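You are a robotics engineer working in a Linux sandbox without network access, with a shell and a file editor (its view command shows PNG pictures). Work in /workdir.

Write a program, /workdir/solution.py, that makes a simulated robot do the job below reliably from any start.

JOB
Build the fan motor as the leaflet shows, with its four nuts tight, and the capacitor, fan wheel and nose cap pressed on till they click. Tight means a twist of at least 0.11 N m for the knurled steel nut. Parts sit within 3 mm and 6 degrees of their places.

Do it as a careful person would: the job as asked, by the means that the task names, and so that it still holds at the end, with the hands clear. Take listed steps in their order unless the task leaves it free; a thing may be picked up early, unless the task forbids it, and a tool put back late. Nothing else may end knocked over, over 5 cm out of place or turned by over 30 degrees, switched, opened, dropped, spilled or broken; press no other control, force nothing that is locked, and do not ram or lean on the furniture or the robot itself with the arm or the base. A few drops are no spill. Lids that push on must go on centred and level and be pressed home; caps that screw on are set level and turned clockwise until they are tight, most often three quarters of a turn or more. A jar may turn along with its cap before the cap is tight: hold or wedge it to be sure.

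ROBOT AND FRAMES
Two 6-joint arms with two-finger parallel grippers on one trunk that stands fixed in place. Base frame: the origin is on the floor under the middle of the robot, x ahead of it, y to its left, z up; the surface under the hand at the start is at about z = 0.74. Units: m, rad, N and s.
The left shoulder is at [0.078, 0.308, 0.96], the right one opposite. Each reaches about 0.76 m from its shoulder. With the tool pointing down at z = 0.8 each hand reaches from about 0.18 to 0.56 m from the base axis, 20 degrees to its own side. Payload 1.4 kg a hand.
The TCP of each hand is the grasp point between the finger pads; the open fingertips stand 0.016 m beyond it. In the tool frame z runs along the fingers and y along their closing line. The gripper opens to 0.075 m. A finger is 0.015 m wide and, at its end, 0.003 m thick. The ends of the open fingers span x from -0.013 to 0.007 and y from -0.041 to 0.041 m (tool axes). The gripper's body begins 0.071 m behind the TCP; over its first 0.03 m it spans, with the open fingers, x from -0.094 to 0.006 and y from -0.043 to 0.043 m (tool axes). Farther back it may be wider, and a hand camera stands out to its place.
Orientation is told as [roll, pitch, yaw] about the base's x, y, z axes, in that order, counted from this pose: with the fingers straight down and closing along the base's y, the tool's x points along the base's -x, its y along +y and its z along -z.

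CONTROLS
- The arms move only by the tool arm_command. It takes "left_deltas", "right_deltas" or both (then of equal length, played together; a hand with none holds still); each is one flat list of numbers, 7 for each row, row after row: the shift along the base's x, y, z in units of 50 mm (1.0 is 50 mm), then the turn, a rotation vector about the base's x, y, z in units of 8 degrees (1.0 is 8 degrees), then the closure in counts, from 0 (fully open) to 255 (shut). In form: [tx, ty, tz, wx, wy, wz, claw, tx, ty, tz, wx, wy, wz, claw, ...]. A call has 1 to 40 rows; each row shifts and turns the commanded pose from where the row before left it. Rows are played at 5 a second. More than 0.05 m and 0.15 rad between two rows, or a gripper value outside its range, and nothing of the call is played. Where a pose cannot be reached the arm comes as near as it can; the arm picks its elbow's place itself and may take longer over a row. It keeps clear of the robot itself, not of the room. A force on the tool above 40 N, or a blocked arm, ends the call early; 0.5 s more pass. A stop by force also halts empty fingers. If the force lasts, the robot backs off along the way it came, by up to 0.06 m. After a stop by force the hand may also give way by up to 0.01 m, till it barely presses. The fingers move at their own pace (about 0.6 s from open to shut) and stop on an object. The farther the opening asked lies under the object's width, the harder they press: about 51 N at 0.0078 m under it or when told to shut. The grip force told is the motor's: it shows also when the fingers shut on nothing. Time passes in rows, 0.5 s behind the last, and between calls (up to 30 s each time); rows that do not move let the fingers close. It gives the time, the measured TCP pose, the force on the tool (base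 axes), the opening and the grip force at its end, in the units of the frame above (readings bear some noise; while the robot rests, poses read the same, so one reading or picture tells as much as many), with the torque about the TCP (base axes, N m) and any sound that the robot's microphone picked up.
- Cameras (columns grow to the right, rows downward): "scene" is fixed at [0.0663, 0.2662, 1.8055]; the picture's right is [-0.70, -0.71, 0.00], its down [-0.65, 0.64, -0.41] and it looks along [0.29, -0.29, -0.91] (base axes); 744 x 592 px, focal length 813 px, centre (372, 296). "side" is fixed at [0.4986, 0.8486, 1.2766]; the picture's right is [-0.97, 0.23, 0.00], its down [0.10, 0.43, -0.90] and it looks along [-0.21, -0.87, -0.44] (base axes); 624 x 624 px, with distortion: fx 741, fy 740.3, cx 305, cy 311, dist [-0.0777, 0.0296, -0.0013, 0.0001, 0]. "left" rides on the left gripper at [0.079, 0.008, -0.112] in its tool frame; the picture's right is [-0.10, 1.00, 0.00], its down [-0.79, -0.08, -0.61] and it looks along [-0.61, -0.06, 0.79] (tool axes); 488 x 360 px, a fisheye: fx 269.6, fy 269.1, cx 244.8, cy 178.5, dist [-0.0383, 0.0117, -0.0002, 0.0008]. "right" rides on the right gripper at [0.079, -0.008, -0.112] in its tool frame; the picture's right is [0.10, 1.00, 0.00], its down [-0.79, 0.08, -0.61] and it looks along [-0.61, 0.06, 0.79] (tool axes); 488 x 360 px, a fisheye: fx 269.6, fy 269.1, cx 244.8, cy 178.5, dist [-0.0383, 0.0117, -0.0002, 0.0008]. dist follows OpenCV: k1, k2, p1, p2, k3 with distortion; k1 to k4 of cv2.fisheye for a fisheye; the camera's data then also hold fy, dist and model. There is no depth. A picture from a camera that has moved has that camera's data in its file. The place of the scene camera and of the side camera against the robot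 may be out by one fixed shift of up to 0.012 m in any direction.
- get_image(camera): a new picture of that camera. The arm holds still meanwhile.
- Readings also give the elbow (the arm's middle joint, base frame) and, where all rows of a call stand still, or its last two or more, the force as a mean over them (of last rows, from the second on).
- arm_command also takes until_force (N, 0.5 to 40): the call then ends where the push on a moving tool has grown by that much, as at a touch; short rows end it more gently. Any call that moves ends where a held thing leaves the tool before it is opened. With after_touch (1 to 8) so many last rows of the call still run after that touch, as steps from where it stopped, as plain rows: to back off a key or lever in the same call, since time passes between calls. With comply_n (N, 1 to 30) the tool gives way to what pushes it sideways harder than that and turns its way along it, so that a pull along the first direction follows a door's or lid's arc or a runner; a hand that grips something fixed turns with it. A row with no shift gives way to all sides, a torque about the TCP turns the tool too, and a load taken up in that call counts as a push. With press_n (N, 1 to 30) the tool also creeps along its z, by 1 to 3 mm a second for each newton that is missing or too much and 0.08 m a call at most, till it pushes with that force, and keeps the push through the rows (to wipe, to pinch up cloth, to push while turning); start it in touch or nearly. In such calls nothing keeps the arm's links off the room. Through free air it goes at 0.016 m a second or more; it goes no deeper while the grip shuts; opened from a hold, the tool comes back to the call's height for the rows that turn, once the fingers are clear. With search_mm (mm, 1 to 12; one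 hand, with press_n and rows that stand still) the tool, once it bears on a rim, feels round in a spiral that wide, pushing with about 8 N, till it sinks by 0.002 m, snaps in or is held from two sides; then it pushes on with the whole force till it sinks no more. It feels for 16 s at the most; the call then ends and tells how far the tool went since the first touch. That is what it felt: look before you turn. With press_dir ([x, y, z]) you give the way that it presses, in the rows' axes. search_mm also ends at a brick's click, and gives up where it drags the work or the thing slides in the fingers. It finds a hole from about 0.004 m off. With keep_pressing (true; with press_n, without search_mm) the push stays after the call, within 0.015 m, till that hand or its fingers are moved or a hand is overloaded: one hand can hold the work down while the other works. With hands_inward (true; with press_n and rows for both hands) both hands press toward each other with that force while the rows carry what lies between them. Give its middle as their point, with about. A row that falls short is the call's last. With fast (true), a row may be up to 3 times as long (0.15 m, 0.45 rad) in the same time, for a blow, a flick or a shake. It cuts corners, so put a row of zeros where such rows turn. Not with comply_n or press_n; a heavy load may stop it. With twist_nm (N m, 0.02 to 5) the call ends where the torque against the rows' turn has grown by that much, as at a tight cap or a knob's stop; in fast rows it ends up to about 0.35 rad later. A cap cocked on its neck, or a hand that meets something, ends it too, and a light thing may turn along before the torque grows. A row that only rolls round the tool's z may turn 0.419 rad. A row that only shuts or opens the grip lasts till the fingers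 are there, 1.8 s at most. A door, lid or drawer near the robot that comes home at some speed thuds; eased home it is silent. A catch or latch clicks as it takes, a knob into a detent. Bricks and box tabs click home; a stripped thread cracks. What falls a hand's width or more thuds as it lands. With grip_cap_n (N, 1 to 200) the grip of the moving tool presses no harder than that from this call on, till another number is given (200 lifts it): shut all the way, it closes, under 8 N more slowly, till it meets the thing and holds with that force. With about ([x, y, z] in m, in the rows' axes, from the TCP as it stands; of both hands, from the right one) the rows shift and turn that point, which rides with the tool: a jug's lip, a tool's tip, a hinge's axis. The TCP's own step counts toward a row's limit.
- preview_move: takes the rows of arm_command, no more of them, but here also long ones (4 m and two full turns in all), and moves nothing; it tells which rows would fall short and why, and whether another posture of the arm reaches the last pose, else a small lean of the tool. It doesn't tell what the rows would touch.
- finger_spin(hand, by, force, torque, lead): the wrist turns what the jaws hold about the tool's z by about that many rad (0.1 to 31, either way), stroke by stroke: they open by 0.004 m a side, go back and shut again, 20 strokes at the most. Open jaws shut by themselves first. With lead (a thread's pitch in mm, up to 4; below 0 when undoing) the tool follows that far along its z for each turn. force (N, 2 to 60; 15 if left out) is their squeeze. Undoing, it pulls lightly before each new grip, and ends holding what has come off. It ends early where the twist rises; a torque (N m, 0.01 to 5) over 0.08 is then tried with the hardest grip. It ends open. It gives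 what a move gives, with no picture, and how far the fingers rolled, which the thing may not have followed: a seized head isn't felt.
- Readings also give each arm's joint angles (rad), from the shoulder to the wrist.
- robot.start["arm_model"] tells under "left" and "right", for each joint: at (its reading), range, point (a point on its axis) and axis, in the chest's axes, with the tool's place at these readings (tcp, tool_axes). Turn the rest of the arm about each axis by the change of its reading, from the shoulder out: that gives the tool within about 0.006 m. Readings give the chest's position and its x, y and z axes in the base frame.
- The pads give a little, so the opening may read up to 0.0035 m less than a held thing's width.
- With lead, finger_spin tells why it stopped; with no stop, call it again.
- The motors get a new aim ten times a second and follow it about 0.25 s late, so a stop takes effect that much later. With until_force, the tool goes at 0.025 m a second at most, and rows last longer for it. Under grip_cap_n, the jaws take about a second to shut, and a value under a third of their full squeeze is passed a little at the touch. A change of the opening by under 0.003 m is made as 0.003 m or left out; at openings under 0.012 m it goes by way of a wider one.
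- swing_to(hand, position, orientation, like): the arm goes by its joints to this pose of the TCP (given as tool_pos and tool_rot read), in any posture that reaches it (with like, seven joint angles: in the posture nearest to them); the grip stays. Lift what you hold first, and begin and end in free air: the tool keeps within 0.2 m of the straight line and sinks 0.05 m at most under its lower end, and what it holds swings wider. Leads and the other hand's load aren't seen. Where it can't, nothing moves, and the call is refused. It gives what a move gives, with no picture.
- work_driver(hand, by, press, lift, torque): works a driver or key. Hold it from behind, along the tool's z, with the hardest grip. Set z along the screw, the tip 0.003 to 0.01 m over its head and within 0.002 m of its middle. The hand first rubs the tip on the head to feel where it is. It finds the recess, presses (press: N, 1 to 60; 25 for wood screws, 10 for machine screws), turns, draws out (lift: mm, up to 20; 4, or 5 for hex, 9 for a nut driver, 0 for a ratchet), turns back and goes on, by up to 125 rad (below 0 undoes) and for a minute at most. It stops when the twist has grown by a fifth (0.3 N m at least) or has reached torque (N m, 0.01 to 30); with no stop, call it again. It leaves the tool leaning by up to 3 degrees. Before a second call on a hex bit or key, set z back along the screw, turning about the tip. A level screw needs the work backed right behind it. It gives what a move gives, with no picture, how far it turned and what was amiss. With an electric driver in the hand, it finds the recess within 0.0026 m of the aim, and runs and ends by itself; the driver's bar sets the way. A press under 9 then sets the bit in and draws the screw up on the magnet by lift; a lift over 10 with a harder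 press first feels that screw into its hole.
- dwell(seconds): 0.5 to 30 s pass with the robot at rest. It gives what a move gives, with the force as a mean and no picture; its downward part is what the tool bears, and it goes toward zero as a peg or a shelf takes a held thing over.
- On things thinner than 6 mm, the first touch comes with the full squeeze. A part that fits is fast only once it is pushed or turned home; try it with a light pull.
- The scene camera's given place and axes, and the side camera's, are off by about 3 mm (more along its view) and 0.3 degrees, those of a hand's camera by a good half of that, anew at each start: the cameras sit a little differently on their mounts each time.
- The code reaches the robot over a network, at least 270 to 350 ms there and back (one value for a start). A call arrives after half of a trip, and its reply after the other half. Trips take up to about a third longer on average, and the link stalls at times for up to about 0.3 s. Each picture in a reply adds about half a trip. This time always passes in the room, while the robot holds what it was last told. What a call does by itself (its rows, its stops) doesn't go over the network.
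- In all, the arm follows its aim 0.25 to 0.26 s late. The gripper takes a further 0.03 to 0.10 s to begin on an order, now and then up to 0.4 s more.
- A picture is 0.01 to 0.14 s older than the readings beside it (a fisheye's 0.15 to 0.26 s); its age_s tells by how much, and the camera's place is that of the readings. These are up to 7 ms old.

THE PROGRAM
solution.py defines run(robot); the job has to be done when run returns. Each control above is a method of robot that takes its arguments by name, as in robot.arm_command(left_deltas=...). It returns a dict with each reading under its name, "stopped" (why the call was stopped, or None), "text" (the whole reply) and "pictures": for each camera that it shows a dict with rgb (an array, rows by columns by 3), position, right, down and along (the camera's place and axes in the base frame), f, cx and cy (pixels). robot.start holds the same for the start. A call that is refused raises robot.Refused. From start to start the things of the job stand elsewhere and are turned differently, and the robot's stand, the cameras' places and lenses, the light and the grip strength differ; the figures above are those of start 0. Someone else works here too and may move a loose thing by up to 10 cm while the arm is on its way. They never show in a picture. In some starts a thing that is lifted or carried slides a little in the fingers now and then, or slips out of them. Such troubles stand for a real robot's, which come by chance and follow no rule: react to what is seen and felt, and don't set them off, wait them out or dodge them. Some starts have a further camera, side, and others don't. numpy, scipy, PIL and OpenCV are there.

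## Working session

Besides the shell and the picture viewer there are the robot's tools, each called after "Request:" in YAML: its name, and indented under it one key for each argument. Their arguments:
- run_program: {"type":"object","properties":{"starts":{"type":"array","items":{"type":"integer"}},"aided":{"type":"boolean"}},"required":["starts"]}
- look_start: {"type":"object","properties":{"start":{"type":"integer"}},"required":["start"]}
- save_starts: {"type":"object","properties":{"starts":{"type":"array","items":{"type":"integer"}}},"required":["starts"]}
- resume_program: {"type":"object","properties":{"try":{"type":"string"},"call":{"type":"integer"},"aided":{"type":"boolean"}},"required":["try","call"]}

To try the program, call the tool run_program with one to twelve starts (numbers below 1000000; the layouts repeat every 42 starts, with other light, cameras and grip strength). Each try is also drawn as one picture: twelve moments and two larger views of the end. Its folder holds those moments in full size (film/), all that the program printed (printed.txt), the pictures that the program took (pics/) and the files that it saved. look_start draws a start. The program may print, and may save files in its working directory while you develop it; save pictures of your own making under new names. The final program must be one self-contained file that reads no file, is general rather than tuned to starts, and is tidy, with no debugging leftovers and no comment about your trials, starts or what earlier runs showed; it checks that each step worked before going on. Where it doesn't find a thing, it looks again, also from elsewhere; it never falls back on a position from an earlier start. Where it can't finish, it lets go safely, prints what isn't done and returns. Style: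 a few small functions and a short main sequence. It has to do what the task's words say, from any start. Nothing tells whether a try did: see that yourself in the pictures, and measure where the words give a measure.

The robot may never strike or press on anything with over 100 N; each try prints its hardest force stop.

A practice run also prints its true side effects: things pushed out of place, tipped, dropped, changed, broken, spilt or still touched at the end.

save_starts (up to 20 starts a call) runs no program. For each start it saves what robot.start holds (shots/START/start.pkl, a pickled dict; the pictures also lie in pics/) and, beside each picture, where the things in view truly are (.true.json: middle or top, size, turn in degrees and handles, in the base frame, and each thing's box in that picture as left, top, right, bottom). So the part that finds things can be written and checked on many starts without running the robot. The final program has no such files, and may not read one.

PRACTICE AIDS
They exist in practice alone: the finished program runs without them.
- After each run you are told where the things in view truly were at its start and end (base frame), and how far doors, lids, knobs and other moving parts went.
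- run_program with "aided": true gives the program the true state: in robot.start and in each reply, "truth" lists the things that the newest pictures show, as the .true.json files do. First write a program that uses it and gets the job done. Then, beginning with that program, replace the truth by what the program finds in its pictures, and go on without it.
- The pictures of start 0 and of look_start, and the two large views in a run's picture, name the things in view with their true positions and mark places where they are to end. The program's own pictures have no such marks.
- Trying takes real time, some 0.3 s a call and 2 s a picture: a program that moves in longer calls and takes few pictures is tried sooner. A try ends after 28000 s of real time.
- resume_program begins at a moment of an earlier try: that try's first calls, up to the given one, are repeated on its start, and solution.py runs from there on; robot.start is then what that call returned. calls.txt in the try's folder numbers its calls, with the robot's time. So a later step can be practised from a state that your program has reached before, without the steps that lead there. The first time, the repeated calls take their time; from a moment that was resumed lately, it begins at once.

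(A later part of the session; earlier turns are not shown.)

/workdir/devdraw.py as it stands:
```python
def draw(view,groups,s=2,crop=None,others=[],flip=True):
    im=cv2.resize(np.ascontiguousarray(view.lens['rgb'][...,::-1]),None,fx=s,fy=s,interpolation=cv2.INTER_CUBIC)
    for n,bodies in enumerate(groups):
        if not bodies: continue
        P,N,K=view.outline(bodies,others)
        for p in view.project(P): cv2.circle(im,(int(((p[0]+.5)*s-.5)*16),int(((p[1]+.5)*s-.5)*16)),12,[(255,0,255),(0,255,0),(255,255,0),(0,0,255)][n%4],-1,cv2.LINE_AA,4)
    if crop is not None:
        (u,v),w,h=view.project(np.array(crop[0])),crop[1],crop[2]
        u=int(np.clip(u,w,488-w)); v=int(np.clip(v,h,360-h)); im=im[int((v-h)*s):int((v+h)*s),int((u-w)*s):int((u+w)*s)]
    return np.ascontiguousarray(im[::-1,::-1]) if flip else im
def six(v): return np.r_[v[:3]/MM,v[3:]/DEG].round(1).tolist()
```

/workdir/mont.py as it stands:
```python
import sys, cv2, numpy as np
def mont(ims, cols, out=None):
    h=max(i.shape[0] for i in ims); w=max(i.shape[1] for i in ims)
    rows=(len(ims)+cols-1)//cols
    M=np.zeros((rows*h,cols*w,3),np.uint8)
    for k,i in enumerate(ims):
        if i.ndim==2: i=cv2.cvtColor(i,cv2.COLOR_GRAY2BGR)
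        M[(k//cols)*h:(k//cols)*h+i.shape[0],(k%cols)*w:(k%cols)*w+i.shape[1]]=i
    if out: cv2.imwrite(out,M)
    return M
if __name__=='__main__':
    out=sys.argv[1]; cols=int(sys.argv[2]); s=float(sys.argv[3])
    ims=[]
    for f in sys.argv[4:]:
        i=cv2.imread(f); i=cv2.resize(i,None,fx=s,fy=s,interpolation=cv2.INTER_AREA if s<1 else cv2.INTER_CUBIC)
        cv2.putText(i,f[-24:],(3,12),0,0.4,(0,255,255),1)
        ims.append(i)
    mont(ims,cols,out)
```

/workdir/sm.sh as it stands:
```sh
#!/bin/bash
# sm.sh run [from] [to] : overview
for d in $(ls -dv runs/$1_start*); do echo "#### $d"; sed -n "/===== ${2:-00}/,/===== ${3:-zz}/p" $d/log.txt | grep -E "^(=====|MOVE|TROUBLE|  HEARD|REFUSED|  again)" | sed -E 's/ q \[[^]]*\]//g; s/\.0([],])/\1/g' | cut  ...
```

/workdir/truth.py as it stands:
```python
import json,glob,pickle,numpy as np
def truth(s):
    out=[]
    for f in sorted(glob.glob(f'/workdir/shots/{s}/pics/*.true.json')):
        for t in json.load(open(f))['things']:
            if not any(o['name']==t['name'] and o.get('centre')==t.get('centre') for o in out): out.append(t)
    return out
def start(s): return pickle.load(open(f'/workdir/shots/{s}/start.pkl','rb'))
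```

```bash
cd /workdir && cp -r src src_039 && bash sm.sh 039 2>&1 | head -120; ls runs/039_start943862 | head -50
```

```text
#### runs/039_start8913
===== 00bush
MOVE seat 4.3 bronze bush at [-65, -34, 10] tilt 0 yaw 0 right head 0 lean 20 -> right head 45 lean 19 
===== 01capacitor
MOVE mat 19.6 capacitor at [-22, -118, 7] tilt 90 yaw -168 right head -78 lean -20 -> right head -45 lean -20 capacitor at [-90, -100, 7] tilt 90 yaw -135
  again capacitor at [-90, -100, 7] tilt 90 yaw -136 q 0.70
MOVE hand 10.1 capacitor at [-90, -100, 7] tilt 90 yaw -136 left head -46 lean 30 -> left head 60 lean -60 capacitor at [-225, 57, 150] tilt 2 yaw -29
MOVE seat 4.2 capacitor at [-225, 59, 146] tilt 2 yaw -30 right head -30 lean 20 -> right head 0 lean 17 
  HEARD snap call 124
===== 02ring
MOVE seat 13.7 felt ring at [-10, 140, 11] tilt 0 yaw 0 left head -45 lean 40 -> left head -45 lean 39 
===== 03core
MOVE seat 9.6 core at [44, 250, 18] tilt 0 yaw 0 left head -89 lean 40 -> left head -89 lean 40 
===== 04rotor
MOVE seat 1.5 rotor at [-141, 73, 34] tilt 0 yaw 0 right head 44 lean 25 -> right head 30 lean 25 
===== 05collar
MOVE seat 8.0 red collar at [-84, 165, 7] tilt 0 yaw 0 right head 44 lean 25 -> right head 0 lean 24 
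===== 06sleeve
MOVE seat 5.4 sleeve at [-115, -61, 9] tilt 0 yaw 0 right head 30 lean 25 -> right head 45 lean 24 
===== 07sleeve
MOVE seat 4.2 sleeve at [-144, -108, 9] tilt 0 yaw 0 left head -60 lean 25 -> left head -44 lean 24 
===== 08sleeve
MOVE seat 6.3 sleeve at [-47, 182, 9] tilt 0 yaw 0 left head -29 lean 30 -> left head -29 lean 29 
===== 09sleeve
MOVE seat 6.3 sleeve at [-112, 329, 9] tilt 0 yaw 0 left head -15 lean 30 -> left head -29 lean 29 
===== 10plate
MOVE seat 2.9 bearing plate at [60, -170, 12] tilt 0 yaw 0 right head 14 lean 25 -> right head 15 lean 25 
===== 11nut
MOVE seat 4.1 nut at [-8, -218, 8] tilt 0 yaw 0 right head 0 lean 25 -> right head 74 lean 25 
===== 12nut
MOVE seat 4.4 nut at [-184, 100, 8] tilt 0 yaw 0 left head -60 lean 25 -> left head -29 lean 24 
===== 13nut
MOVE mat 12.8 nut at [-99, -369, 8] tilt 0 yaw 0 right head -15 lean 20 -> right head 44 lean 19 nut at [-90, 140, 8] tilt 0 yaw 60
  again nut at [-90, 141, 8] tilt 0 yaw 0 q 0.61
MOVE seat 5.1 nut at [-90, 141, 8] tilt 0 yaw 0 left head -30 lean 30 -> left head -15 lean 30 
===== 14nut
MOVE mat 31.3 nut at [-144, -386, 5] tilt 179 yaw 0 right head -30 lean 35 -> right head -45 lean -34 nut at [-150, -160, 9] tilt 110 yaw 14
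TROUBLE the nut lies in another way call 901
MOVE seat 4.4 nut at [-144, -387, 8] tilt 0 yaw 0 right head 14 lean 25 -> right head 45 lean 24 
===== 15wheel
MOVE seat 1.4 fan wheel at [10, -309, 19] tilt 0 yaw 0 right head 0 lean 25 -> right head 0 lean 25 
  HEARD snap call 1033
===== 16cap
MOVE seat 3.5 nose cap at [-69, -441, 2] tilt 0 yaw 0 right head -29 lean 25 -> right head 14 lean 24 
TROUBLE the nose cap does not go in call 1115
  again nose cap at [-73, -440, 2] tilt 0 yaw 0 q 0.59
MOVE seat 5.3 nose cap at [-73, -440, 2] tilt 0 yaw 0 right head -30 lean 25 -> right head 44 lean 24 
  HEARD snap call 1154
#### runs/039_start20134
===== 00bush
MOVE seat 13.7 bronze bush at [-86, 15, 10] tilt 0 yaw 0 right head 60 lean 5 -> right head 59 lean 4 
===== 01capacitor
MOVE mat 22.5 capacitor at [-208, 128, 2] tilt 64 yaw 90 left head 0 lean -25 -> left head 90 lean -30 capacitor at [10, 280, 11] tilt 70 yaw 180
  again capacitor at [10, 272, 7] tilt 90 yaw -1 q 0.61
MOVE hand 11.8 capacitor at [10, 272, 7] tilt 90 yaw -1 left head 88 lean 20 -> left head 75 lean -70 capacitor at [-15, 58, 149] tilt 2 yaw -14
MOVE seat 2.4 capacitor at [-15, 60, 146] tilt 3 yaw -14 right head -14 lean 20 -> right head 0 lean 16 
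  HEARD snap call 126
===== 02ring
MOVE seat 11.4 felt ring at [-10, 140, 10] tilt 0 yaw 0 left head -134 lean -25 -> left head 45 lean -24 
===== 03core
MOVE seat 2.3 core at [77, 211, 18] tilt 0 yaw 19 left head -70 lean 20 -> left head -89 lean 20 
TROUBLE the left arm stopped in row 3 (left hand): the held thing left the tool; the commanded pose is now the measured one call 174
  again core at [70, 214, 15] tilt 0 yaw 17 q 0.72
MOVE seat 5.0 core at [70, 214, 15] tilt 0 yaw 17 left head -72 lean 20 -> left head -89 lean 19 
===== 04rotor
MOVE seat 1.4 rotor at [-133, 13, 33] tilt 0 yaw 0 right head 45 lean 20 -> right head 30 lean 20 
===== 05collar
MOVE seat 8.0 red collar at [-34, 99, 6] tilt 0 yaw 0 left head -29 lean 20 -> left head -14 lean 20 
===== 06sleeve
MOVE seat 5.5 sleeve at [-55, -135, 9] tilt 0 yaw 0 right head 105 lean -20 -> right head -59 lean -19 
===== 07sleeve
MOVE seat 3.9 sleeve at [-23, 241, 9] tilt 0 yaw 0 left head -29 lean 25 -> left head -59 lean 25 
===== 08sleeve
MOVE seat 4.2 sleeve at [-112, 148, 9] tilt 0 yaw 0 left head -30 lean -20 -> left head 45 lean -20 
===== 09sleeve
MOVE seat 4.9 sleeve at [60, 326, 9] tilt 0 yaw 0 left head -15 lean 15 -> left head -119 lean 14 
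===== 10plate
MOVE seat 2.9 bearing plate at [60, -170, 11] tilt 0 yaw 0 right head 14 lean 20 -> right head 15 lean 20 
===== 11nut
MOVE seat 4.3 nut at [-93, -156, 8] tilt 0 yaw 0 right head 59 lean 15 -> right head -14 lean 14 
===== 12nut
MOVE seat 4.5 nut at [-100, -287, 8] tilt 0 yaw 0 right head -59 lean 25 -> right head 29 lean 24 
===== 13nut
MOVE seat 4.1 nut at [-145, -355, 8] tilt 0 yaw 0 right head -75 lean 15 -> right head 74 lean 15 
===== 14nut
MOVE mat 19.4 nut at [-204, -362, -2] tilt 0 yaw 0 right head 0 lean -20 -> right head 15 lean -20 nut at [-150, -80, 8] tilt 0 yaw 15
  again nut at [-129, -70, 8] tilt 0 yaw 0 q 0.67
MOVE seat 4.3 nut at [-129, -70, 8] tilt 0 yaw 0 right head 74 lean 25 -> right head 44 lean 25 
===== 15wheel
MOVE seat 1.5 fan wheel at [10, -310, 18] tilt 0 yaw 119 right head 0 lean 20 -> right head 0 lean 20 
  HEARD snap call 990
===== 16cap
MOVE seat 3.9 nose cap at [-101, -422, 2] tilt 0 yaw 0 right head -90 lean 15 -> right head 29 lean 14 
  HEARD snap call 1016
#### runs/039_start79859
===== 00bush
MOVE seat 7.3 bronze bush at [-30, 87, 11] tilt 0 yaw 0 right head 14 lean 25 -> right head 45 lean 24 
===== 01capacitor
MOVE mat 19.1 capacitor at [-74, -135, 7] tilt 90 yaw 39 right head -50 lean 20 -> right head 90 lean 20 capacitor at [-110, -20, 7] tilt 90 yaw 180
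  again capacitor at [-111, -20, 7] tilt 90 yaw 174 q 0.67
MOVE hand 10.1 capacitor at [-111, -20, 7] tilt 90 yaw 174 left head -95 lean 25 -> left head 60 lean -65 capacitor at [-225, 56, 150] tilt 2 yaw -29
MOVE seat 4.2 capacitor at [-225, 55, 150] tilt 3 yaw -30 right head -30 lean 25 -> right head 0 lean 21 
REFUSED swing_to it found no way there; nothing moved
  HEARD snap call 122
===== 02ring
MOVE seat 13.6 felt ring at [-10, 140, 10] tilt 1 yaw 0 left head -30 lean 40 -> left head -45 lean 39 
===== 03core
MOVE seat 6.1 core at [-103, 197, 17] tilt 0 yaw 164 right head 59 lean 30 -> right head 75 lean 30 
===== 04rotor
MOVE seat 3.3 rotor at [-25, 265, 33] tilt 0 yaw 0 left head 0 lean 35 -> left head -44 lean 35 
===== 05collar
MOVE seat 11.8 red collar at [82, 43, 7] tilt 0 yaw 0 left head -60 lean 40 -> left head -44 lean 40 
===== 06sleeve
MOVE seat 5.9 sleeve at [-128, 53, 9] tilt 0 yaw 0 right head 29 lean 30 -> right head 60 lean 29 
===== 07sleeve
MOVE seat 4.1 sleeve at [-164, -81, 9] tilt 0 yaw 0 left head -59 lean 25 -> left head -44 lean 24 
===== 08sleeve
MOVE seat 6.8 sleeve at [-140, 117, 8] tilt 0 yaw 0 left head -45 lean 30 -> left head -44 lean 29 
===== 09sleeve
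MOVE seat 6.7 sleeve at [-115, 290, 9] tilt 0 yaw 0 left head -14 lean 35 -> left head -15 lean 34 
calls.txt
ck_00bush.pkl
ck_01capacitor.pkl
ck_02ring.pkl
ck_03core.pkl
ck_04rotor.pkl
ck_05collar.pkl
ck_06sleeve.pkl
ck_07sleeve.pkl
ck_08sleeve.pkl
ck_09sleeve.pkl
ck_10plate.pkl
ck_11nut.pkl
ck_12nut.pkl
ck_13nut.pkl
ck_14nut.pkl
ck_15wheel.pkl
ck_16cap.pkl
ck_fail.pkl
ck_survey107.pkl
ck_survey135.pkl
ck_survey161.pkl
ck_survey30.pkl
ck_survey81.pkl
film
film.png
log.txt
pics
poses.pkl
printed.txt
s_00bush.jpg
s_02ring.jpg
s_03core.jpg
s_04rotor.jpg
s_05collar.jpg
s_06sleeve.jpg
s_07sleeve.jpg
s_08sleeve.jpg
s_09sleeve.jpg
s_10plate.jpg
s_11nut.jpg
s_12nut.jpg
s_13nut.jpg
s_14nut.jpg
s_15wheel.jpg
s_16cap.jpg
solution.py
views_107.pkl
views_135.pkl
views_161.pkl
```

```bash
cd /workdir && cat src/e_find.py src/d_parts.py
```

```text
# ---------------------------------------------------------------- finding parts

GRID = np.moveaxis(np.mgrid[-0.24:0.13:0.002, -0.52:0.42:0.002, 0:1][..., 0], 0, -1)
SURE, LIKELY = 0.52, 0.38  # the qualities of a fit from which a part counts as found, and as worth a closer look
TWO_ENDED = CAPACITOR, NUT  # parts whose ends look much alike
STANDS = {FELT: frame((-0.01, 0.14, 0.008)), PLATE: frame((0.06, -0.17, 0.01)), CAPACITOR: frame((-0.04, -0.155, 0.002))}


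def floor_at(points):
    """The height of the mat, or of the table beside it."""
    low, high = np.array(MAT).T * MM
    return np.where(((points[..., :2] > low) & (points[..., :2] < high)).all(-1), 0, TABLE)


def likeness(colours, tint):
    """How close colours are to a tint; without one, their brightness."""
    ratio = np.log((colours + 15) / (np.array(tint or (150, 150, 150), np.float32) + 15))
    light = ratio.mean(-1)
    return np.exp(-(light / 0.5) ** 2 - ((ratio - light[..., None]) ** 2).sum(-1) / 0.25 ** 2) if tint else light


def bare(view, known):
    """The pixels of a view that show the mat or the table and none of the known bodies."""
    height, width = view.rgb.shape[:2]
    rays = view.rays(np.moveaxis(np.mgrid[1.5:height:4, 1.5:width:4][::-1], 0, -1))
    ends, below = (view.eye + rays * (view.eye[2] - z) / np.maximum(-rays[..., 2:], 0.1) for z in (0, TABLE))
    free = ((below > GRID[0, 0]) & (below < GRID[-1, -1]))[..., :2].all(-1) & (rays[..., 2] < -0.1)
    free[free] = ~hidden(view.hand + known, view.eye, ends[free])
    return cv2.erode(cv2.resize(free.astype(np.float32), (width, height)), np.ones((5, 5)))


def standing_out(values, seen, width, tinted):
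    """Where a map has a patch of this width: one of a tint, else one with edges all round."""
    def mean(of, scale=1):
        return cv2.GaussianBlur(seen * of, (0, 0), scale * width) / (cv2.GaussianBlur(seen, (0, 0), scale * width) + 0.05)

    if tinted:
        return mean(values) - 0.7 * mean(values, 2.5)
    dx, dy = np.gradient(values)
    xx, yy, xy = mean(dx * dx), mean(dy * dy), mean(dx * dy)
    return np.sqrt(np.abs(xx + yy - np.hypot(xx - yy, 2 * xy)))


def spots(views, kind, tilt, known):
    """The places where a patch of this kind's size and colour stands out, best first."""
    points = GRID + Z * (floor_at(GRID)[..., None] + carry(resting(kind, 0 * Z, tilt, 0), kind.middle))
    width, maps = 0.6 * kind.radius / 0.002, []
    for view in views:
        pixels = view.project(points).astype(np.float32)
        seen = cv2.erode(view.shows(points) * np.floor(cv2.remap(bare(view, known), pixels, None, cv2.INTER_NEAREST)), None)
        weight = cv2.GaussianBlur(seen, (0, 0), width) ** 2 / np.linalg.norm(points - view.eye, axis=-1) ** 4
        maps.append((weight * standing_out(likeness(view.colours(pixels), kind.tint), seen, width, kind.tint), weight))
    total, weight = np.sum(maps, axis=0)
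    score = total / (weight + 10)
    peaks = (score == cv2.dilate(score, np.ones((2 * round(width) + 1,) * 2))) & (score > 0)
    return points[peaks][np.argsort(-score[peaks])]


def resting(kind, spot, tilt, yaw):
    """The pose of a part that touches the floor at a spot, tilted and turned by so many degrees."""
    pose = frame(turn=Z * yaw * DEG) @ frame(turn=X * tilt * DEG) @ frame(-kind.middle)
    return frame(spot - Z * carry(pose, kind.corners)[:, 2].min()) @ pose


def tipped(kind, pose, angle):
    """The pose of a lying part that has tipped by an angle over the mat's edge."""
    middle, points = carry(pose, kind.middle), np.vstack([solid.edges[:, 0] for solid in kind.solids])
    outward = unit(np.sign(floor_at(middle - 0.02 * np.eye(3)) - floor_at(middle + 0.02 * np.eye(3))))
    pose = twist(np.r_[0, 0, 0, angle * np.cross(Z, outward)], middle) @ pose
    return raised(pose, (floor_at(carry(pose, points)) - carry(pose, points)[:, 2]).max())


def rests(kind, spot, lying):
    """The poses in which a part may stand or lie at a spot, each with its doubt."""
    long = lying and kind is ROTOR
    reach = 8 if long else 2.5 + 0.1 * kind.radius / MM
    floors = set(floor_at(spot + 0.5 * kind.radius * COMPASS))
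    turns, step = (1, 15 if long else 45) if lying else (kind.turns, 30)
    spin = min(step / 1.5, 20) if turns < ROUND else 0.1
    for tilt, floor in itertools.product(kind.tilts, floors):
        for yaw in np.arange(0, 359 / turns, step) if lying == bool(tilt % 180) else []:
            pose = resting(kind, np.array([*spot[:2], floor]), tilt, yaw)
            if kind is CAPACITOR and lying and floor < 0:
                yield tipped(kind, pose, 0.48), spread(reach, 3, 7, spin)
            elif kind in (FELT, PLATE, FAN, CORE):  # these may lie half on something
                yield from ((pose, spread(reach, 4, lean, spin)) for lean in (3, 12))
            else:
                yield pose, spread(reach, 0.5, 12 if tilt % 90 else 0.5, spin)


def facing(views, point):
    """The nearest views that show a point."""
    near = [view for view in views if view.shows(point) and not hidden(view.hand, view.eye, point[None])[0]]
    return sorted(near, key=lambda view: size(view.eye - point))[:4]


def match(views, kind, guesses, known):
    """A part of this kind in the pose that fits best, from these guesses."""
    best = Part(kind, None)
    for pose, doubt in guesses:
        middle = carry(pose, kind.middle)
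        fit = Fit(facing(views, middle), [(kind.solids, pose)], doubt, middle, known, 100)
        best = max(best, Part(kind, fit.motion @ pose, fit), key=lambda part: part.quality)
    return best


def belief(views, part, known):
    """The quality of a part's fit; less where it lacks its tint or, if it has none, edges on one side."""
    kind, solid = part.kind, part.kind.solids[0]
    if not part.quality:
        return 0
    if not kind.tint:
        return min(part.quality, 1.65 * part.fit.weakest)
    points, tints = carry(part.pose, solid.centre + 0.85 * (solid.points - solid.centre)), [0]
    for view in facing(views, part.middle):
        seen = view.shows(points) & ~hidden(known + view.hand, view.eye, points)
        tints += list(likeness(view.colours(view.project(points)), kind.tint)[seen])
    return part.quality * min(np.percentile(tints, 75) / 0.4, 1)


def turn_round(views, part, doubt, known, margin):
    """Takes a part to lie end for end, if that fits better by a margin; tells whether it does."""
    kind = part.kind
    twin = part.pose @ twist(np.r_[0, 0, 0, np.pi, 0, 0], kind.middle)
    twin = raised(twin, carry(part.pose, kind.corners)[:, 2].min() - carry(twin, kind.corners)[:, 2].min())
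    own, other = (match(views, kind, [(pose, doubt)], known) for pose in (part.pose, twin))
    if kind is NUT:
        margin -= 0.05 * part.pose[2, 2]  # an upturned nut fits the upright outline nearly as well as its own
    log('  ends',kind.name,*['%.2f %.1f |'%(p.quality,p.fit.evidence) for p in (own,other) if p.fit])
    if turned := other.quality > max(own.quality + margin, LIKELY) and (not own.fit or other.fit.evidence > own.fit.evidence):
        part.pose = other.pose
    return turned


def identify(views, kind, spot, known):
    """The part of this kind that fits best at a spot."""
    found = [match(views, kind, rests(kind, spot, False), known)]
    if found[0].quality < SURE + 0.05:
        found.append(match(views, kind, rests(kind, spot, True), known))
    best = max(found, key=lambda part: part.quality)
    if 0.25 < best.quality < SURE + 0.05 and size((best.middle - spot)[:2]) > 2 * MM:
        found += [match(views, kind, rests(kind, best.middle, lying), known) for lying in (False, True)]
    best = max(found, key=lambda part: part.quality)
    best.quality = belief(views, best, known)
    return best


def over_seat(views, kind, seat, known):
    """The fit of a part in its seat or straight above it, its height there, and whether it is caught on its way down."""
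    lifts = np.arange(0.0025 * (kind is NUT), kind.depth, 0.006)
    fits = [Fit(views, [(kind.solids, pose)], spread(0.3, 2, 1, 1), carry(pose, kind.middle), known, 100)
            for pose in (raised(seat, lift) for lift in lifts)]
    k = np.argmax([max(1.3 * fits[0].quality, 0.45)] + [fit.quality for fit in fits[1:]])
    lift = lifts[k] + fits[k].step[2]
    sure = 0.003 if fits[k].count > 150 else 0.0055  # small parts tell their height less well
    return fits[k], lift, kind is not NUT and lift > sure and fits[k].quality > 0.45


def seek(views, kind, count, known, hard, duds, near):
    """Up to so many parts of a kind that the views show beside the known bodies, anywhere or near a point.
    With hard, faint ones count too, except at duds."""
    found, places = [], list(spots(views, kind, kind.tilts[hard % len(kind.tilts)], known))
    if near is not None:
        places = [near] + [spot for spot in places if size(spot - near) < 0.14]
    places = places[:count + (7 if hard else 3)]
    if kind in STANDS:
        part = match(views, kind, [(STANDS[kind], spread(2, 1, 2, 5))], known)
        if part.quality > (LIKELY if hard else 0.45) and size((part.pose - STANDS[kind])[:2, 3]) < 3 * MM:
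            return [part]
        places.append(STANDS[kind][:3, 3])
    for spot in places:
        if sum(p.quality > SURE for p in found) < count and all(size((spot - p.middle)[:2]) > 2 * kind.radius for p in found):
            part = identify(views, kind, spot, known)
            faint = hard and part.quality > LIKELY and all(size(part.middle - dud) > 1.5 * kind.radius for dud in duds)
            if (part.quality > SURE or faint) and Obstacles(known + [p.body for p in found]).clear_of(part.middle):
                found.append(part)
                if kind in TWO_ENDED:
                    turn_round(views, part, spread(1, 0.3, 1, 1), known, 0)
    return sorted(found, key=lambda part: -part.quality)[:count]


def seek_all(views, wanted, known, duds, near=None):
    """The parts of the wanted kinds: first those that are plain to see, then the rest."""
    found = []
    for hard, kind in itertools.product((False, True), (PLATE, FELT, FAN, CORE, BUSH, COLLAR, CAPACITOR, SLEEVE, NUT, ROTOR, NOSE)):
        if count := wanted.count(kind) - sum(part.kind is kind for part in found):
            found += seek(views, kind, count, known + [part.body for part in found], hard, duds, near)
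    return found


# ---------------------------------------------------------------- the bench, the hand and the parts

def slab(xs, zs, ys, key):
    """A body with a four-cornered side view."""
    return Solid([(x, y, z) for x, z in zip(xs, zs) for y in ys], key)


def finger(side, sweep=0):
    """A finger's solids, thickened by the way it opens."""
    stations = [(16, 1.9, -5.5), (5, 4, -15), (-10, 6.5, -24.5), (-25, 12.4, -33.6), (-40, 18.7, -60), (-51, 23.1, -94),
                (-71, 24, -94)]
    return [Solid([(x, y, z) for z, thick, front in pair for x in (7, front) for y in (0, side * (thick + sweep))],
                  DARK if pair[1][0] > -45 else UNSEEN) for pair in zip(stations, stations[1:])]


def blade(angle):
    corners = [(r, side * half, z) for r, half in ((11, 8.4), (74.3, 30.9)) for side in (-1, 1) for z in (-0.6, 0.6)]
    return Solid(carry(frame((0, 0, 8), Z * angle) @ frame(turn=X * 12.5 * DEG), corners), TEAL)


STUDS = [(21, -30), (-21, 30), (21, 30), (-21, -30)]
MAT = (-194.5, 114.2), (-408, 389)
TABLE = -0.011
BENCH = [
    box(*MAT, (-11, -1), NOT_GREEN), box((-230, 400), (-900, 430), (-40, -11), UNSEEN),
    slab((135.7, 136.7, 280.3, 281.3), (-11, -11, 254, 254), (-222.7, 202.9), LIGHT),
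    box((150, 350), (215, 420), (-11, 110), UNSEEN), box((132, 350), (-560, -235), (-11, 90), UNSEEN),
    box((-180, 50), (-720, -520), (-11, 28), UNSEEN), box((-700, -234), (-900, -455), (-40, 48), UNSEEN),
    box((-61.5, -18.5), (-165.5, -144.5), (0, 7.2), DARK), box((44, 76), (-191.5, -147.5), (0, 9), WOOD),
    rod(13.9, 0, 14.2, WOOD, (-60, 250)), rod(11, 0, 8, WOOD, (-10, 140)), rod(12, 0, 5, WOOD, (10, -315)),
    *[rod(2, 0, 6, WOOD, (-150, y)) for y in (144, 195.7, 247.3, 299)],
    *[box((s * 42, s * 50.3), ys, (0, 6.6), WOOD) for s in (-1, 1) for ys in ((-84, -65.5), (31.5, 50))],
    *[box((s * 21.7, s * 40.3), ys, (0, 6.6), WOOD) for s in (-1, 1) for ys in ((-94.1, -85.8), (51.8, 60.1))],
]
BASE = [
    box((-41, 41), (-85, 51), (0, 9), PLAIN), box((-40.5, -27.5), (-20, 20), (9, 9.1), LIGHT),
    rod(13, 9, 17, PLAIN), disc(9, 17, PLAIN),
    box((-21.4, 21.4), (-78.4, -57.6), (9, 25), PLAIN), box((-18.8, 18.8), (-75.8, -60.2), (24.98, 25.02), DARK),
    *[lathe([(5.9, 9), (5.2, 35.8)], PLAIN, at) for at in STUDS], *[rod(2.12, 35.8, 82, PLAIN, at) for at in STUDS],
]
TRUNK = [box((-82, 163), (-433, 433), (794, 857), UNSEEN), rod(45, 857, 1800, UNSEEN),  # in the robot's frame
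         *[rod(55, 857, 1020, UNSEEN, (65, y)) for y in (-300, 300)]]
FINGERS = {side: finger(side) for side in (-1, 1)}
PALM = [box((-94, 8), (-48, 48), (-104, -66), UNSEEN), rod(34, -200, -104, UNSEEN, (-44, 0))]
CAMERA = [box((70, 102), (-24, 24), (-139, -105), UNSEEN), box((-10, 70), (-12, 12), (-134, -118), UNSEEN)]
MOUNTS = {"left": frame((0.0790, 0.0078, -0.1119), (-0.4963, -0.5475, 1.6016)),
          "right": frame((0.0790, -0.0077, -0.1134), (-0.5333, -0.4839, 1.4154))}
ROUND = 24


def hand(opening):
    """The gripper's bodies in the tool frame."""
    return [(FINGERS[side], frame(Y * side * opening / 2)) for side in (-1, 1)] + [(PALM, np.eye(4))]


class Kind:
    """A sort of part, modelled upright with its origin under its middle.

    tint: its first solid's colour where the mat's is a grey of 150. grips: width, height and closing axis (None if
    round) of each place to hold it by. seats: where such parts belong in the motor. depth: their way
    down from the first touch. drop: how far above its seat one is let go. clicks: whether it is pressed
    home from there. turns: how many turns about its axis look alike. tilts: how it can rest.
    stands: whether it can be set down upright.
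    """

    def __init__(self, name, solids, tint, grips, seats, depth, drop=0, clicks=False, turns=ROUND, tilts=(0, 90), stands=True):
        self.name, self.solids, self.tint, self.turns, self.tilts = name, solids, tint, turns, tilts
        self.clicks, self.stands, self.lying = clicks, stands, [tilt for tilt in tilts if 45 < tilt < 135]
        self.grips = [(width * MM, height * MM, axis) for width, height, axis in grips]
        self.seats, self.depth, self.drop = [frame(np.array(seat) * MM) for seat in seats], depth * MM, drop * MM
        self.corners = np.vstack([solid.corners for solid in solids])
        self.radius, self.height = np.linalg.norm(self.corners[:, :2], axis=1).max(), self.corners[:, 2].max()
        self.middle = max(solids, key=lambda solid: solid.volume).centre


BUSH = Kind("bronze bush", [lathe([(7.7, 0), (7.7, 15), (7.1, 16)], WOOD), disc(4.5, 16, DARK)], (125, 88, 40),
            [(15.5, 14, None)], [(0, 0, 10)], 7, 2)
FELT = Kind("felt ring", [rod(15.4, 0, 5.5, PLAIN), disc(8.8, 5.5, DARK)], (175, 168, 125),
            [(28, 4, None)], [(0, 0, 18)], 8, 3, tilts=(0,))
CAPACITOR = Kind("capacitor", [box((-18, 18), (-7.1, 7.1), (7, 33), DARK)]
                 + [box((x - 3.1, x + 3.1), (-0.4, 0.4), (0, 7), PLAIN) for x in (-10, 10)], (42, 42, 46),
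                 [(36, 25, X), (14.2, 27, Y)], [(0, -68, 12)], 13, 1, clicks=True, turns=2, tilts=(90, 180), stands=False)
CORE = Kind("core", [rod(27, 27, 36, WOOD), rod(27, 0, 9, WOOD), box((-28.9, 28.9), (-37.9, 37.9), (9, 27), PLAIN),
                     disc(18.9, 36, PLAIN)] + [disc(2.9, 27, DARK, at) for at in STUDS], (130, 65, 28),
            [(58, 20, X), (54, 34, None)], [(0, 0, 27)], 46, 1, turns=2, tilts=(0,))
ROTOR = Kind("rotor", [rod(3.9, 0, 92, PLAIN), rod(2.9, 92, 123.5, PLAIN), rod(6.4, 14, 23, PLAIN), rod(16.55, 27, 40.7, PLAIN),
                       lathe([(14.5, 23), (16.5, 25.5), (16.5, 42.2), (14.5, 44.7)], PLAIN)], None,
             [(7.8, 84, None), (33, 34, None)], [(0, 0, 12)], 51, 1, stands=False)
SLEEVE = Kind("sleeve", [rod(5.9, 0, 17.7, DARK), disc(2.6, 17.7, DARK)], (34, 34, 37),
              [(11.8, 14, None)], [(*at, 54) for at in STUDS], 28, 2)
COLLAR = Kind("red collar", [rod(7.1, 0, 13, RED), disc(4.3, 13, DARK)], (125, 40, 38),
              [(14.2, 9, None)], [(0, 0, 56)], 79.5, 5)
PLATE = Kind("bearing plate", [box((-29, 29), (-38, 38), (0, 3.3), PLAIN), rod(10.7, 3.3, 15.6, PLAIN), disc(7.2, 15.6, WOOD),
                               disc(4.4, 15.65, DARK)] + [disc(2.85, 3.3, DARK, at) for at in STUDS], None,
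             [(21.4, 11.5, None)], [(0, 0, 72)], 63.5, 1, turns=2, tilts=(0,))
NUT = Kind("nut", [rod(7.6, 3.1, 13.7, PLAIN), rod(5.5, 0, 3.1, PLAIN), disc(2.4, 13.7, DARK), disc(2.7, 0, DARK)], None,
           [(15, 8, None)], [(*at, 76) for at in STUDS], 6, tilts=(0, 90, 180))
FAN = Kind("fan wheel", [rod(15.6, 0, 26, TEAL), disc(2.9, 26, DARK)] + [blade((k * 120 - 90) * DEG) for k in range(3)],
           (61, 151, 166), [(31, 20, None)], [(0, 0, 103)], 32.5, 1, clicks=True, turns=3, tilts=(0,))
NOSE = Kind("nose cap", [lathe([(11.8, 0), (11.8, 8), (10.9, 13), (8.6, 17.3), (5, 20.3), (1, 21.5)], PLAIN),
                         disc(2.9, 0, DARK)], (230, 236, 255),
            [(23, 8, None)], [(0, 0, 129)], 6.5, 1, clicks=True, tilts=(0, 125, 165))
STEPS = [BUSH, CAPACITOR, FELT, CORE, ROTOR, COLLAR, SLEEVE, PLATE, NUT, FAN, NOSE]


class Part:
    """One part and where it is. home is where it was taken from, bound the place in the motor that it was
    brought to, and seat that place once it is in it."""

    def __init__(self, kind, pose, fit=None):
        self.kind, self.pose, self.fit = kind, pose, fit
        self.quality = fit.quality * fit.count / (fit.count + 10) if fit else 0
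        self.home, self.bound, self.seat, self.twists = None, None, None, []

    @property
    def body(self):
        return self.kind.solids, self.pose

    @property
    def middle(self):
        return carry(self.pose, self.kind.middle)


class Obstacles:
    """Bodies gathered so that their distance from others is quickly found."""

    def __init__(self, bodies):
        placed = [(solid, pose) for solids, pose in bodies for solid in solids if solid.bulky]
        self.planes = [solid.planes @ inv(pose) for solid, pose in placed]
        self.centres = np.array([carry(pose, solid.centre) for solid, pose in placed])
        self.radii = np.array([solid.radius for solid, _ in placed])
        self.points = np.vstack([carry(pose, solid.points) for solid, pose in placed])

    def gaps(self, points):
        near = cdist(self.centres, points) < self.radii[:, None] + 0.02
        return [(points[near[k]] @ self.planes[k][:, :3].T + self.planes[k][:, 3]).max(1).min()
                for k in np.flatnonzero(near.any(1))]

    def clear_of(self, point):
        return all(gap > MM for gap in self.gaps(point[None]))

    def gaps_to(self, other, pose):
        """The gaps, up to 2 cm, between these solids and the other ones, were those at this pose."""
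        return np.minimum([0.02] + self.gaps(carry(pose, other.points)) + other.gaps(carry(inv(pose), self.points)), 0.02)


@functools.lru_cache(32)
def swept_hand(least, most):
    """The room that the hand takes as it opens from one width to another."""
    fingers = [(finger(side, (most - least) / 2 / MM), frame(Y * side * least / 2)) for side in (-1, 1)]
    return Obstacles(fingers + [(PALM + CAMERA, np.eye(4))])
```

```bash
cd /workdir && grep -n -E "found capac|survey|TROUBLE|=====|FAILED" runs/039_start943862/log.txt | head -40; cat tools.py; cat dev.py; ls runs/039_start943862/views*
```

```text
1:===== 00bush
51:CHECKPOINT survey30 call 30 t 77.8 real 306 cpu 60
89:===== 01capacitor
135:CHECKPOINT survey81 call 81 t 208.1 real 466 cpu 113
181:CHECKPOINT survey107 call 107 t 291.5 real 591 cpu 168
229:CHECKPOINT survey135 call 135 t 392.7 real 709 cpu 213
275:CHECKPOINT survey161 call 161 t 477.6 real 798 cpu 242
276:FAILED Traceback (most recent call last):
291:===== 02ring
329:===== 03core
371:===== 04rotor
413:===== 05collar
460:===== 06sleeve
500:===== 07sleeve
541:===== 08sleeve
579:===== 09sleeve
634:===== 10plate
679:===== 11nut
796:===== 12nut
903:===== 13nut
1007:===== 14nut
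1101:===== 15wheel
1144:===== 16cap
class R: start=None; Refused=Exception
def fake(s,found=True):
    cell=load(R,'runs/027_start0/ck_survey28.pkl'); d=bench_of(s)-bench_of(0)
    for a in cell.arms: a.stand=frame(-d)@a.stand; a.adopt(a.errors,a.doubt)
    nose=[p for p in cell.parts if p.kind is NOSE]; cell.parts=[]
    f=glob.glob(f'runs/027_start{s}/ck_survey2*.pkl')
    if f and found: cell.parts=load(R,f[0]).parts; return cell
    if found and os.path.exists(f'v/found{s}.pkl'):
        cell.parts=[Part(KINDS[n],p) for n,p in pickle.load(open(f'v/found{s}.pkl','rb'))]; return cell
    late=[]
    for t in truth(s%42):
        k=[k for n,k in NAMES.items() if n in t['name']][0]; p=np.array(t['centre'])-bench_of(s); tilt,yaw=t['tilt'],t['yaw']
        if tilt>30: late.append((k,p,tilt,yaw,t))
        else: cell.parts.append(Part(k,true_pose(k,p,tilt,yaw,t)))
    rng=np.random.default_rng(s)
    for k,p,tilt,yaw,t in late:
        W=Obstacles(cell.bodies()[1:]); c=[true_pose(k,p,tilt,y,t) for y in rng.uniform(0,360,30)]
        if k is CAPACITOR and abs(tilt-90)>5: c=[true_pose(k,p,tilt,y,t) for y in (0,180)]; c=[max(c,key=lambda q:q[0,2]*np.sign(90-tilt))]
        if k is NUT: c=[true_pose(k,p,tilt,yaw,t)]
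        cell.parts.append(Part(k,max(c,key=lambda q:min(W.gaps_to(Obstacles([(k.solids,np.eye(4))]),q).min(),.003))))
    W=Obstacles(cell.bodies()[1:]+[(BENCH[2:],np.eye(4))])
    while True:
        q=frame((rng.uniform(-.17,.09),rng.uniform(-.35,.35),0))
        if W.gaps_to(Obstacles([(NOSE.solids,np.eye(4))]),q).min()>.015: break
    cell.parts.append(Part(NOSE,q))
    return cell
def true_pose(k,p,tilt,yaw,t):
    R_=frame(turn=Z*(yaw+90)*DEG)@frame(turn=X*tilt*DEG)
    if tilt>30: R_=frame(turn=Z*(yaw+LIE.get(k,0))*DEG)@frame(turn=X*tilt*DEG)
    lo,hi=k.corners[:,2].min(),k.corners[:,2].max()
    pose=frame(p)@R_@frame(-Z*(lo+hi)/2)
    if k in (FELT,PLATE): return STANDS[k]
    return pose
LIE={CAPACITOR:-90}
import json
from PIL import Image
def pic(path):
    d=json.load(open(path+'.json')); d['rgb']=np.array(Image.open(path+'.png').convert('RGB')); return d
def kept(path):
    out=[]
    for lens,pose,rid in pickle.load(open(path,'rb')):
        lens=dict(lens); lens['rgb']=cv2.imdecode(lens['rgb'],1)
        out.append(View(lens,pose,[(s_,r) for (s_,_),r in zip(hand(.0752),rid)]))
    return out
def names(cell,part):
    out=[('bench%d'%k,[s],np.eye(4)) for k,s in enumerate(BENCH)]+[('motor',*b) for b in cell.built()]+[(p.kind.name,*p.body) for p in cell.loose() if p is not part]+[('trunk',TRUNK,cell.arms[0].base)]
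    return [(n,Obstacles([(s,p)])) for n,s,p in out]
def why(cell,kind,at=None,lim=.004):
    part=min([p for p in cell.loose() if p.kind is kind],key=lambda p:size(p.middle[:2]*1000-at) if at else 0); print(pose_txt(part), 'x-axis z %.2f'%part.pose[2,0], 'low %.1f'%(carry(part.pose,kind.corners)[:,2].min()*1000))
    picks,widths=grasps(kind,part.pose); N=names(cell,part); itself=Obstacles([part.body])
    for T,w in list(zip(picks,widths))[::1]:
        c=[round(float(strain(a,T)+strain(a,raised(T,.03))),1) for a in cell.arms]
        if min(c)==np.inf: continue
        H=swept_hand(w-MM,w+TO_TAKE); g=sorted((min(o.gaps_to(H,cell.arms[0].above(T,h)).min() for h in (0,.012,.025,.04,.06)),n) for n,o in N)[:3]
        if g[0][0]>-lim: print(tool_txt(cell.arms[int(np.argmin(c))],T).split(' q')[0],c,['%s %.1f'%(n,x*1000) for x,n in g if x<.005],'self %.1f'%(itself.gaps_to(swept_hand(w+TO_TAKE,w+TO_TAKE),T).min()*1000))
def judge(s,parts):
    T=true_parts(s); out=[]
    for kind in STEPS:
        P=[p for p in parts if p.kind is kind]; txt='-'*(len(kind.seats)-len(P))
        for part in P:
            c=carry(part.pose,Z*kind.height/2); d,tilt=min([(size(c-p),tl) for k,p,tl,_ in T if k is kind] or [(0,0)])
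            e=np.arccos(np.clip(part.pose[2,2],-1,1))/DEG
            txt+=' %d'%(part.quality*100)+('(%.0fmm,%d/%d)'%(d*1000,e,tilt) if d>(.015 if kind is FAN else .0025) or abs(e-tilt)>8 else '')
        out.append(kind.name.split()[-1][:4]+':'+txt)
    return ' '.join(out)
import re
def first(pat): return sorted(glob.glob(pat),key=lambda x:int(re.findall(r'(\d+)\.pkl',x)[0]))[0]
CASES=[('031',s) for s in (0,1,2,3,4,5,8,9,10,11,12,13)]+[('old',s) for s in SURVEYS]
def case(run,s):
    if run=='old': vs,arms=survey(s); foot=arms[0][0]
    else: vs=kept(first(f'runs/{run}_start{s}/views_*.pkl')); foot=load(R,first(f'runs/{run}_start{s}/ck_survey*.pkl')).arms[0].base
    return vs,[(BENCH,np.eye(4)),(BASE,np.eye(4)),(TRUNK,foot)]
def pic_of(run,s,call):
    d=f'runs/{run}_start{s}'; calls=[int(l.split()[0]) for l in open(d+'/calls.txt') if 'get_image' in l]
    fs=sorted([f[:-4] for f in glob.glob(d+'/pics/*.png') if not os.path.basename(f).startswith('000')],key=lambda f:int(os.path.basename(f).split('_')[0]))
    k=max(i for i,c in enumerate(calls) if c<=call); return fs[k]
def shots(run,s):
    out=[]
    with open(f'runs/{run}_start{s}/poses.pkl','rb') as f:
        while True:
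            try: out.append(pickle.load(f))
            except EOFError: return out
def shot(run,s,call,k=-1):
    n,text,pose,rid,name,pp,motor=[x for x in shots(run,s) if x[0]==call][k]
    return View(pic(pic_of(run,s,call)),pose,[(s_,r) for (s_,_),r in zip(hand(.0752),rid)]),Part(KINDS[name],pp),motor
def ck_before(run,s,call):
    c=[(int(m[2]),m[1]) for m in re.finditer(r'CHECKPOINT (\S+) call (\d+)',open(f'runs/{run}_start{s}/log.txt').read()) if int(m[2])<=call and m[1]!='fail']
    return load(R,f'runs/{run}_start{s}/ck_{max(c)[1]}.pkl')
def sheet(items,cols=3,name='v/a.jpg',s=1):
    ims=[]
    for it in items:
        im,t=it if isinstance(it[0],np.ndarray) else (cv2.imread(pic_of(*it)+'.png')[::-1,::-1],'%d:%d'%it[1:])
        im=np.ascontiguousarray(cv2.resize(im,None,fx=s,fy=s,interpolation=cv2.INTER_CUBIC)); cv2.putText(im,t,(3,14),0,.5,(0,255,255),1,cv2.LINE_AA); ims.append(im)
    h,w=max(i.shape[0] for i in ims),max(i.shape[1] for i in ims); M=np.zeros(((len(ims)+cols-1)//cols*h,cols*w,3),np.uint8)
    for k,i in enumerate(ims): M[k//cols*h:k//cols*h+i.shape[0],k%cols*w:k%cols*w+i.shape[1]]=i
    cv2.imwrite(name,M)
def closeups(run,s,lo,hi,r=45,sc=3.3,cols=5,name='v/a.jpg',both=False,step=1):
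    items=[]
    for k,x in enumerate([x for x in shots(run,s) if lo<=x[0]<=hi][::step]):
        n,text,pose,rid,nm,pp,motor=x; v=View(pic(pic_of(run,s,n)),pose,[(s_,r_) for (s_,_),r_ in zip(hand(.0752),rid)]); p=Part(KINDS[nm],pp)
        if both: items.append((draw(v,[],sc,(p.middle,r,r)),'%d'%n))
        items.append((draw(v,[[p.body]],sc,(p.middle,r,r)),'%d %s'%(n,text)))
    sheet(items,cols,name)
CASES+=[('035',s) for s in (156,175,186,204,226,292,337,403,451,630)]
dev=True
import glob, pickle, sys, time
from mont import mont
for f in sorted(glob.glob('/workdir/src/*.py')): exec(compile(open(f).read(),f,'exec'),globals())
exec(open('/workdir/devdraw.py').read())
from truth import *
import warnings; warnings.simplefilter('ignore')
SURVEYS=[30,45,48,49,57,58,60,61,67,70,73,78,83]
def survey(s):
    f=glob.glob(f'runs/00[89]_start{s}/survey.pkl')[0]
    out,arms=pickle.load(open(f,'rb'))
    return [View(p,pose,[(s_,r) for (s_,_),r in zip(hand(.0752),rid)]) for p,pose,rid in out],arms
def bench_of(s):
    f=[t for t in truth(s%42) if 'felt' in t['name']][0]['centre']; return np.array([f[0]+.01,f[1]-.14,.751])
def nearest(vs,p,n):
    c=[(size(p-v.eye),k) for k,v in enumerate(vs) if v.shows(p[None])[0] and not hidden(v.hand,v.eye,p[None])[0]]
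    return [vs[k] for _,k in sorted(c)[:n]]
NAMES={'bush':BUSH,'felt':FELT,'core':CORE,'rotor':ROTOR,'collar':COLLAR,'sleeve':SLEEVE,'plate':PLATE,'nut':NUT,'capac':CAPACITOR,'fan':FAN}
def true_parts(s):
    return [([k for n,k in NAMES.items() if n in t['name']][0],np.array(t['centre'])-bench_of(s),t['tilt'],t['yaw']) for t in truth(s%42)]
exec(open('/workdir/devrun.py').read())
exec(open('/workdir/tools.py').read())
runs/039_start943862/views_107.pkl
runs/039_start943862/views_135.pkl
runs/039_start943862/views_161.pkl
runs/039_start943862/views_30.pkl
runs/039_start943862/views_81.pkl
```

```bash
cd /workdir && for s in 943862 79859 853462 8913 645944 20134 522695 451293 698054 807383 719322 729160; do echo "## $s"; grep -E "HEARD|TROUBLE|REFUSED" runs/039_start$s/log.txt | cut -c1-150 | tr '\n' ';'; echo; awk '/===== 16cap/{f=1} f' runs/039_start$s/log.txt | grep -E "seated|eased" | tail -2; done
```

```text
## 943862
  HEARD snap call 920;  HEARD snap call 944;
  eased [-0.3, -0.1, 1.1, 0.2, -0.4, 0.1] [0.1 0.  7.5] True
  seated q 0.68 n 43 lift 1.0 [-0.0, -0.3, 1.0, -0.3, 0.4, -0.0]
## 79859
REFUSED swing_to it found no way there; nothing moved;  HEARD snap call 122;  HEARD snap call 997;  HEARD snap call 1025;
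  eased [-0.4, 0.1, 0.4, 0.1, 0.1, -0.1] [-9.1 -4.7 -2. ] True
  seated q 0.71 n 45 lift 0.5 [-0.1, 0.1, 0.5, 0.2, 0.1, -0.0]
## 853462
  HEARD snap call 98;TROUBLE the red collar is not where it was call 198;TROUBLE the hand is pushed aside as it turns a nut call 613;  HEARD snap call 906;  HEARD snap call 955;
  eased [0.6, 0.6, 0.5, 0.0, -0.1, -0.2] [-6.9 -3.3  0.6] True
  seated q 0.77 n 44 lift 1.1 [-0.1, 0.1, 1.1, 0.0, 0.2, -0.1]
## 8913
  HEARD snap call 124;TROUBLE the nut lies in another way call 901;  HEARD snap call 1033;TROUBLE the nose cap does not go in call 1115;  HEARD snap call 1154;
  eased [0.4, 0.8, 3.2, 0.3, 0.1, 0.3] [5.8 2.  4.8] True
  seated q 0.77 n 42 lift 1.4 [0.2, -0.2, 1.4, -0.2, -0.1, 0.0]
## 645944
  HEARD snap call 86;TROUBLE the sleeve is not where it was call 259;TROUBLE the nut lies in another way call 679;TROUBLE the nut lies in another way call 863;  HEARD snap call 1048;  HEARD snap call 1076;
  eased [1.4, 0.6, 0.7, 0.3, -0.4, 0.1] [ 1.5  0.9 -0.2] True
  seated q 0.77 n 45 lift 0.6 [-0.0, -0.1, 0.6, -0.2, -0.1, -0.1]
## 20134
  HEARD snap call 126;TROUBLE the left arm stopped in row 3 (left hand): the held thing left the tool; the commanded pose is now the measured one call 174;  HEARD snap call 990;  HEARD snap call 1016;
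  eased [0.0, -0.2, 0.8, -0.0, -0.0, 0.1] [-6.  -4.5  3.7] True
  seated q 0.80 n 43 lift 1.1 [-0.0, -0.2, 1.1, -0.2, 0.2, -0.0]
## 522695
  HEARD snap call 121;  HEARD snap call 932;  HEARD snap call 981;
  eased [-0.4, 0.8, 0.5, 0.1, -0.2, 0.1] [-4.5 -1.9  0. ] True
  seated q 0.80 n 44 lift 1.1 [-0.2, -0.0, 1.1, -0.2, 0.2, -0.1]
## 451293
  HEARD snap call 122;  HEARD snap call 942;  HEARD snap call 968;
  eased [-1.7, 0.4, 0.6, 0.0, 0.3, -0.2] [ 0.2 -0.2  0.3] True
  seated q 0.76 n 44 lift 0.3 [0.0, -0.1, 0.3, -0.0, 0.0, -0.0]
## 698054
TROUBLE the capacitor lies in another way call 58;TROUBLE the capacitor does not go in call 222;  HEARD snap call 308;TROUBLE the sleeve is not where it was call 461;  HEARD snap call 1188;TROUBLE the nose cap does not go in call 1362;  HEARD snap call 1399;
  eased [-0.8, -0.1, 2.4, -0.2, 0.2, -0.1] [4.6 4.6 5.5] True
  seated q 0.76 n 43 lift 0.3 [-0.0, 0.0, 0.3, -0.1, 0.0, -0.1]
## 807383
  HEARD snap call 121;  HEARD snap call 1008;  HEARD snap call 1036;
  eased [0.7, -0.3, 0.5, 0.2, -0.4, -0.0] [-7.  -3.   0.7] True
  seated q 0.68 n 45 lift 0.5 [-0.0, 0.0, 0.5, 0.1, 0.1, -0.0]
## 719322
  HEARD snap call 88;TROUBLE the nut lies in another way call 508;TROUBLE the nut lies in another way call 658;TROUBLE the nut lies in another way call 893;  HEARD snap call 1051;  HEARD snap call 1077;
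  eased [-0.4, 0.4, 0.7, 0.0, 0.0, 0.2] [3.8 0.8 4.6] True
  seated q 0.77 n 44 lift 0.7 [0.1, -0.2, 0.7, -0.2, 0.1, -0.0]
## 729160
  HEARD snap call 128;TROUBLE the arm does not get there call 202;  HEARD snap call 894;  HEARD snap call 922;
  eased [-0.1, 0.9, 0.7, -0.0, -0.1, -0.1] [4.4 2.7 3.9] True
  seated q 0.75 n 44 lift 0.8 [-0.1, 0.1, 0.8, 0.0, 0.2, 0.1]
```

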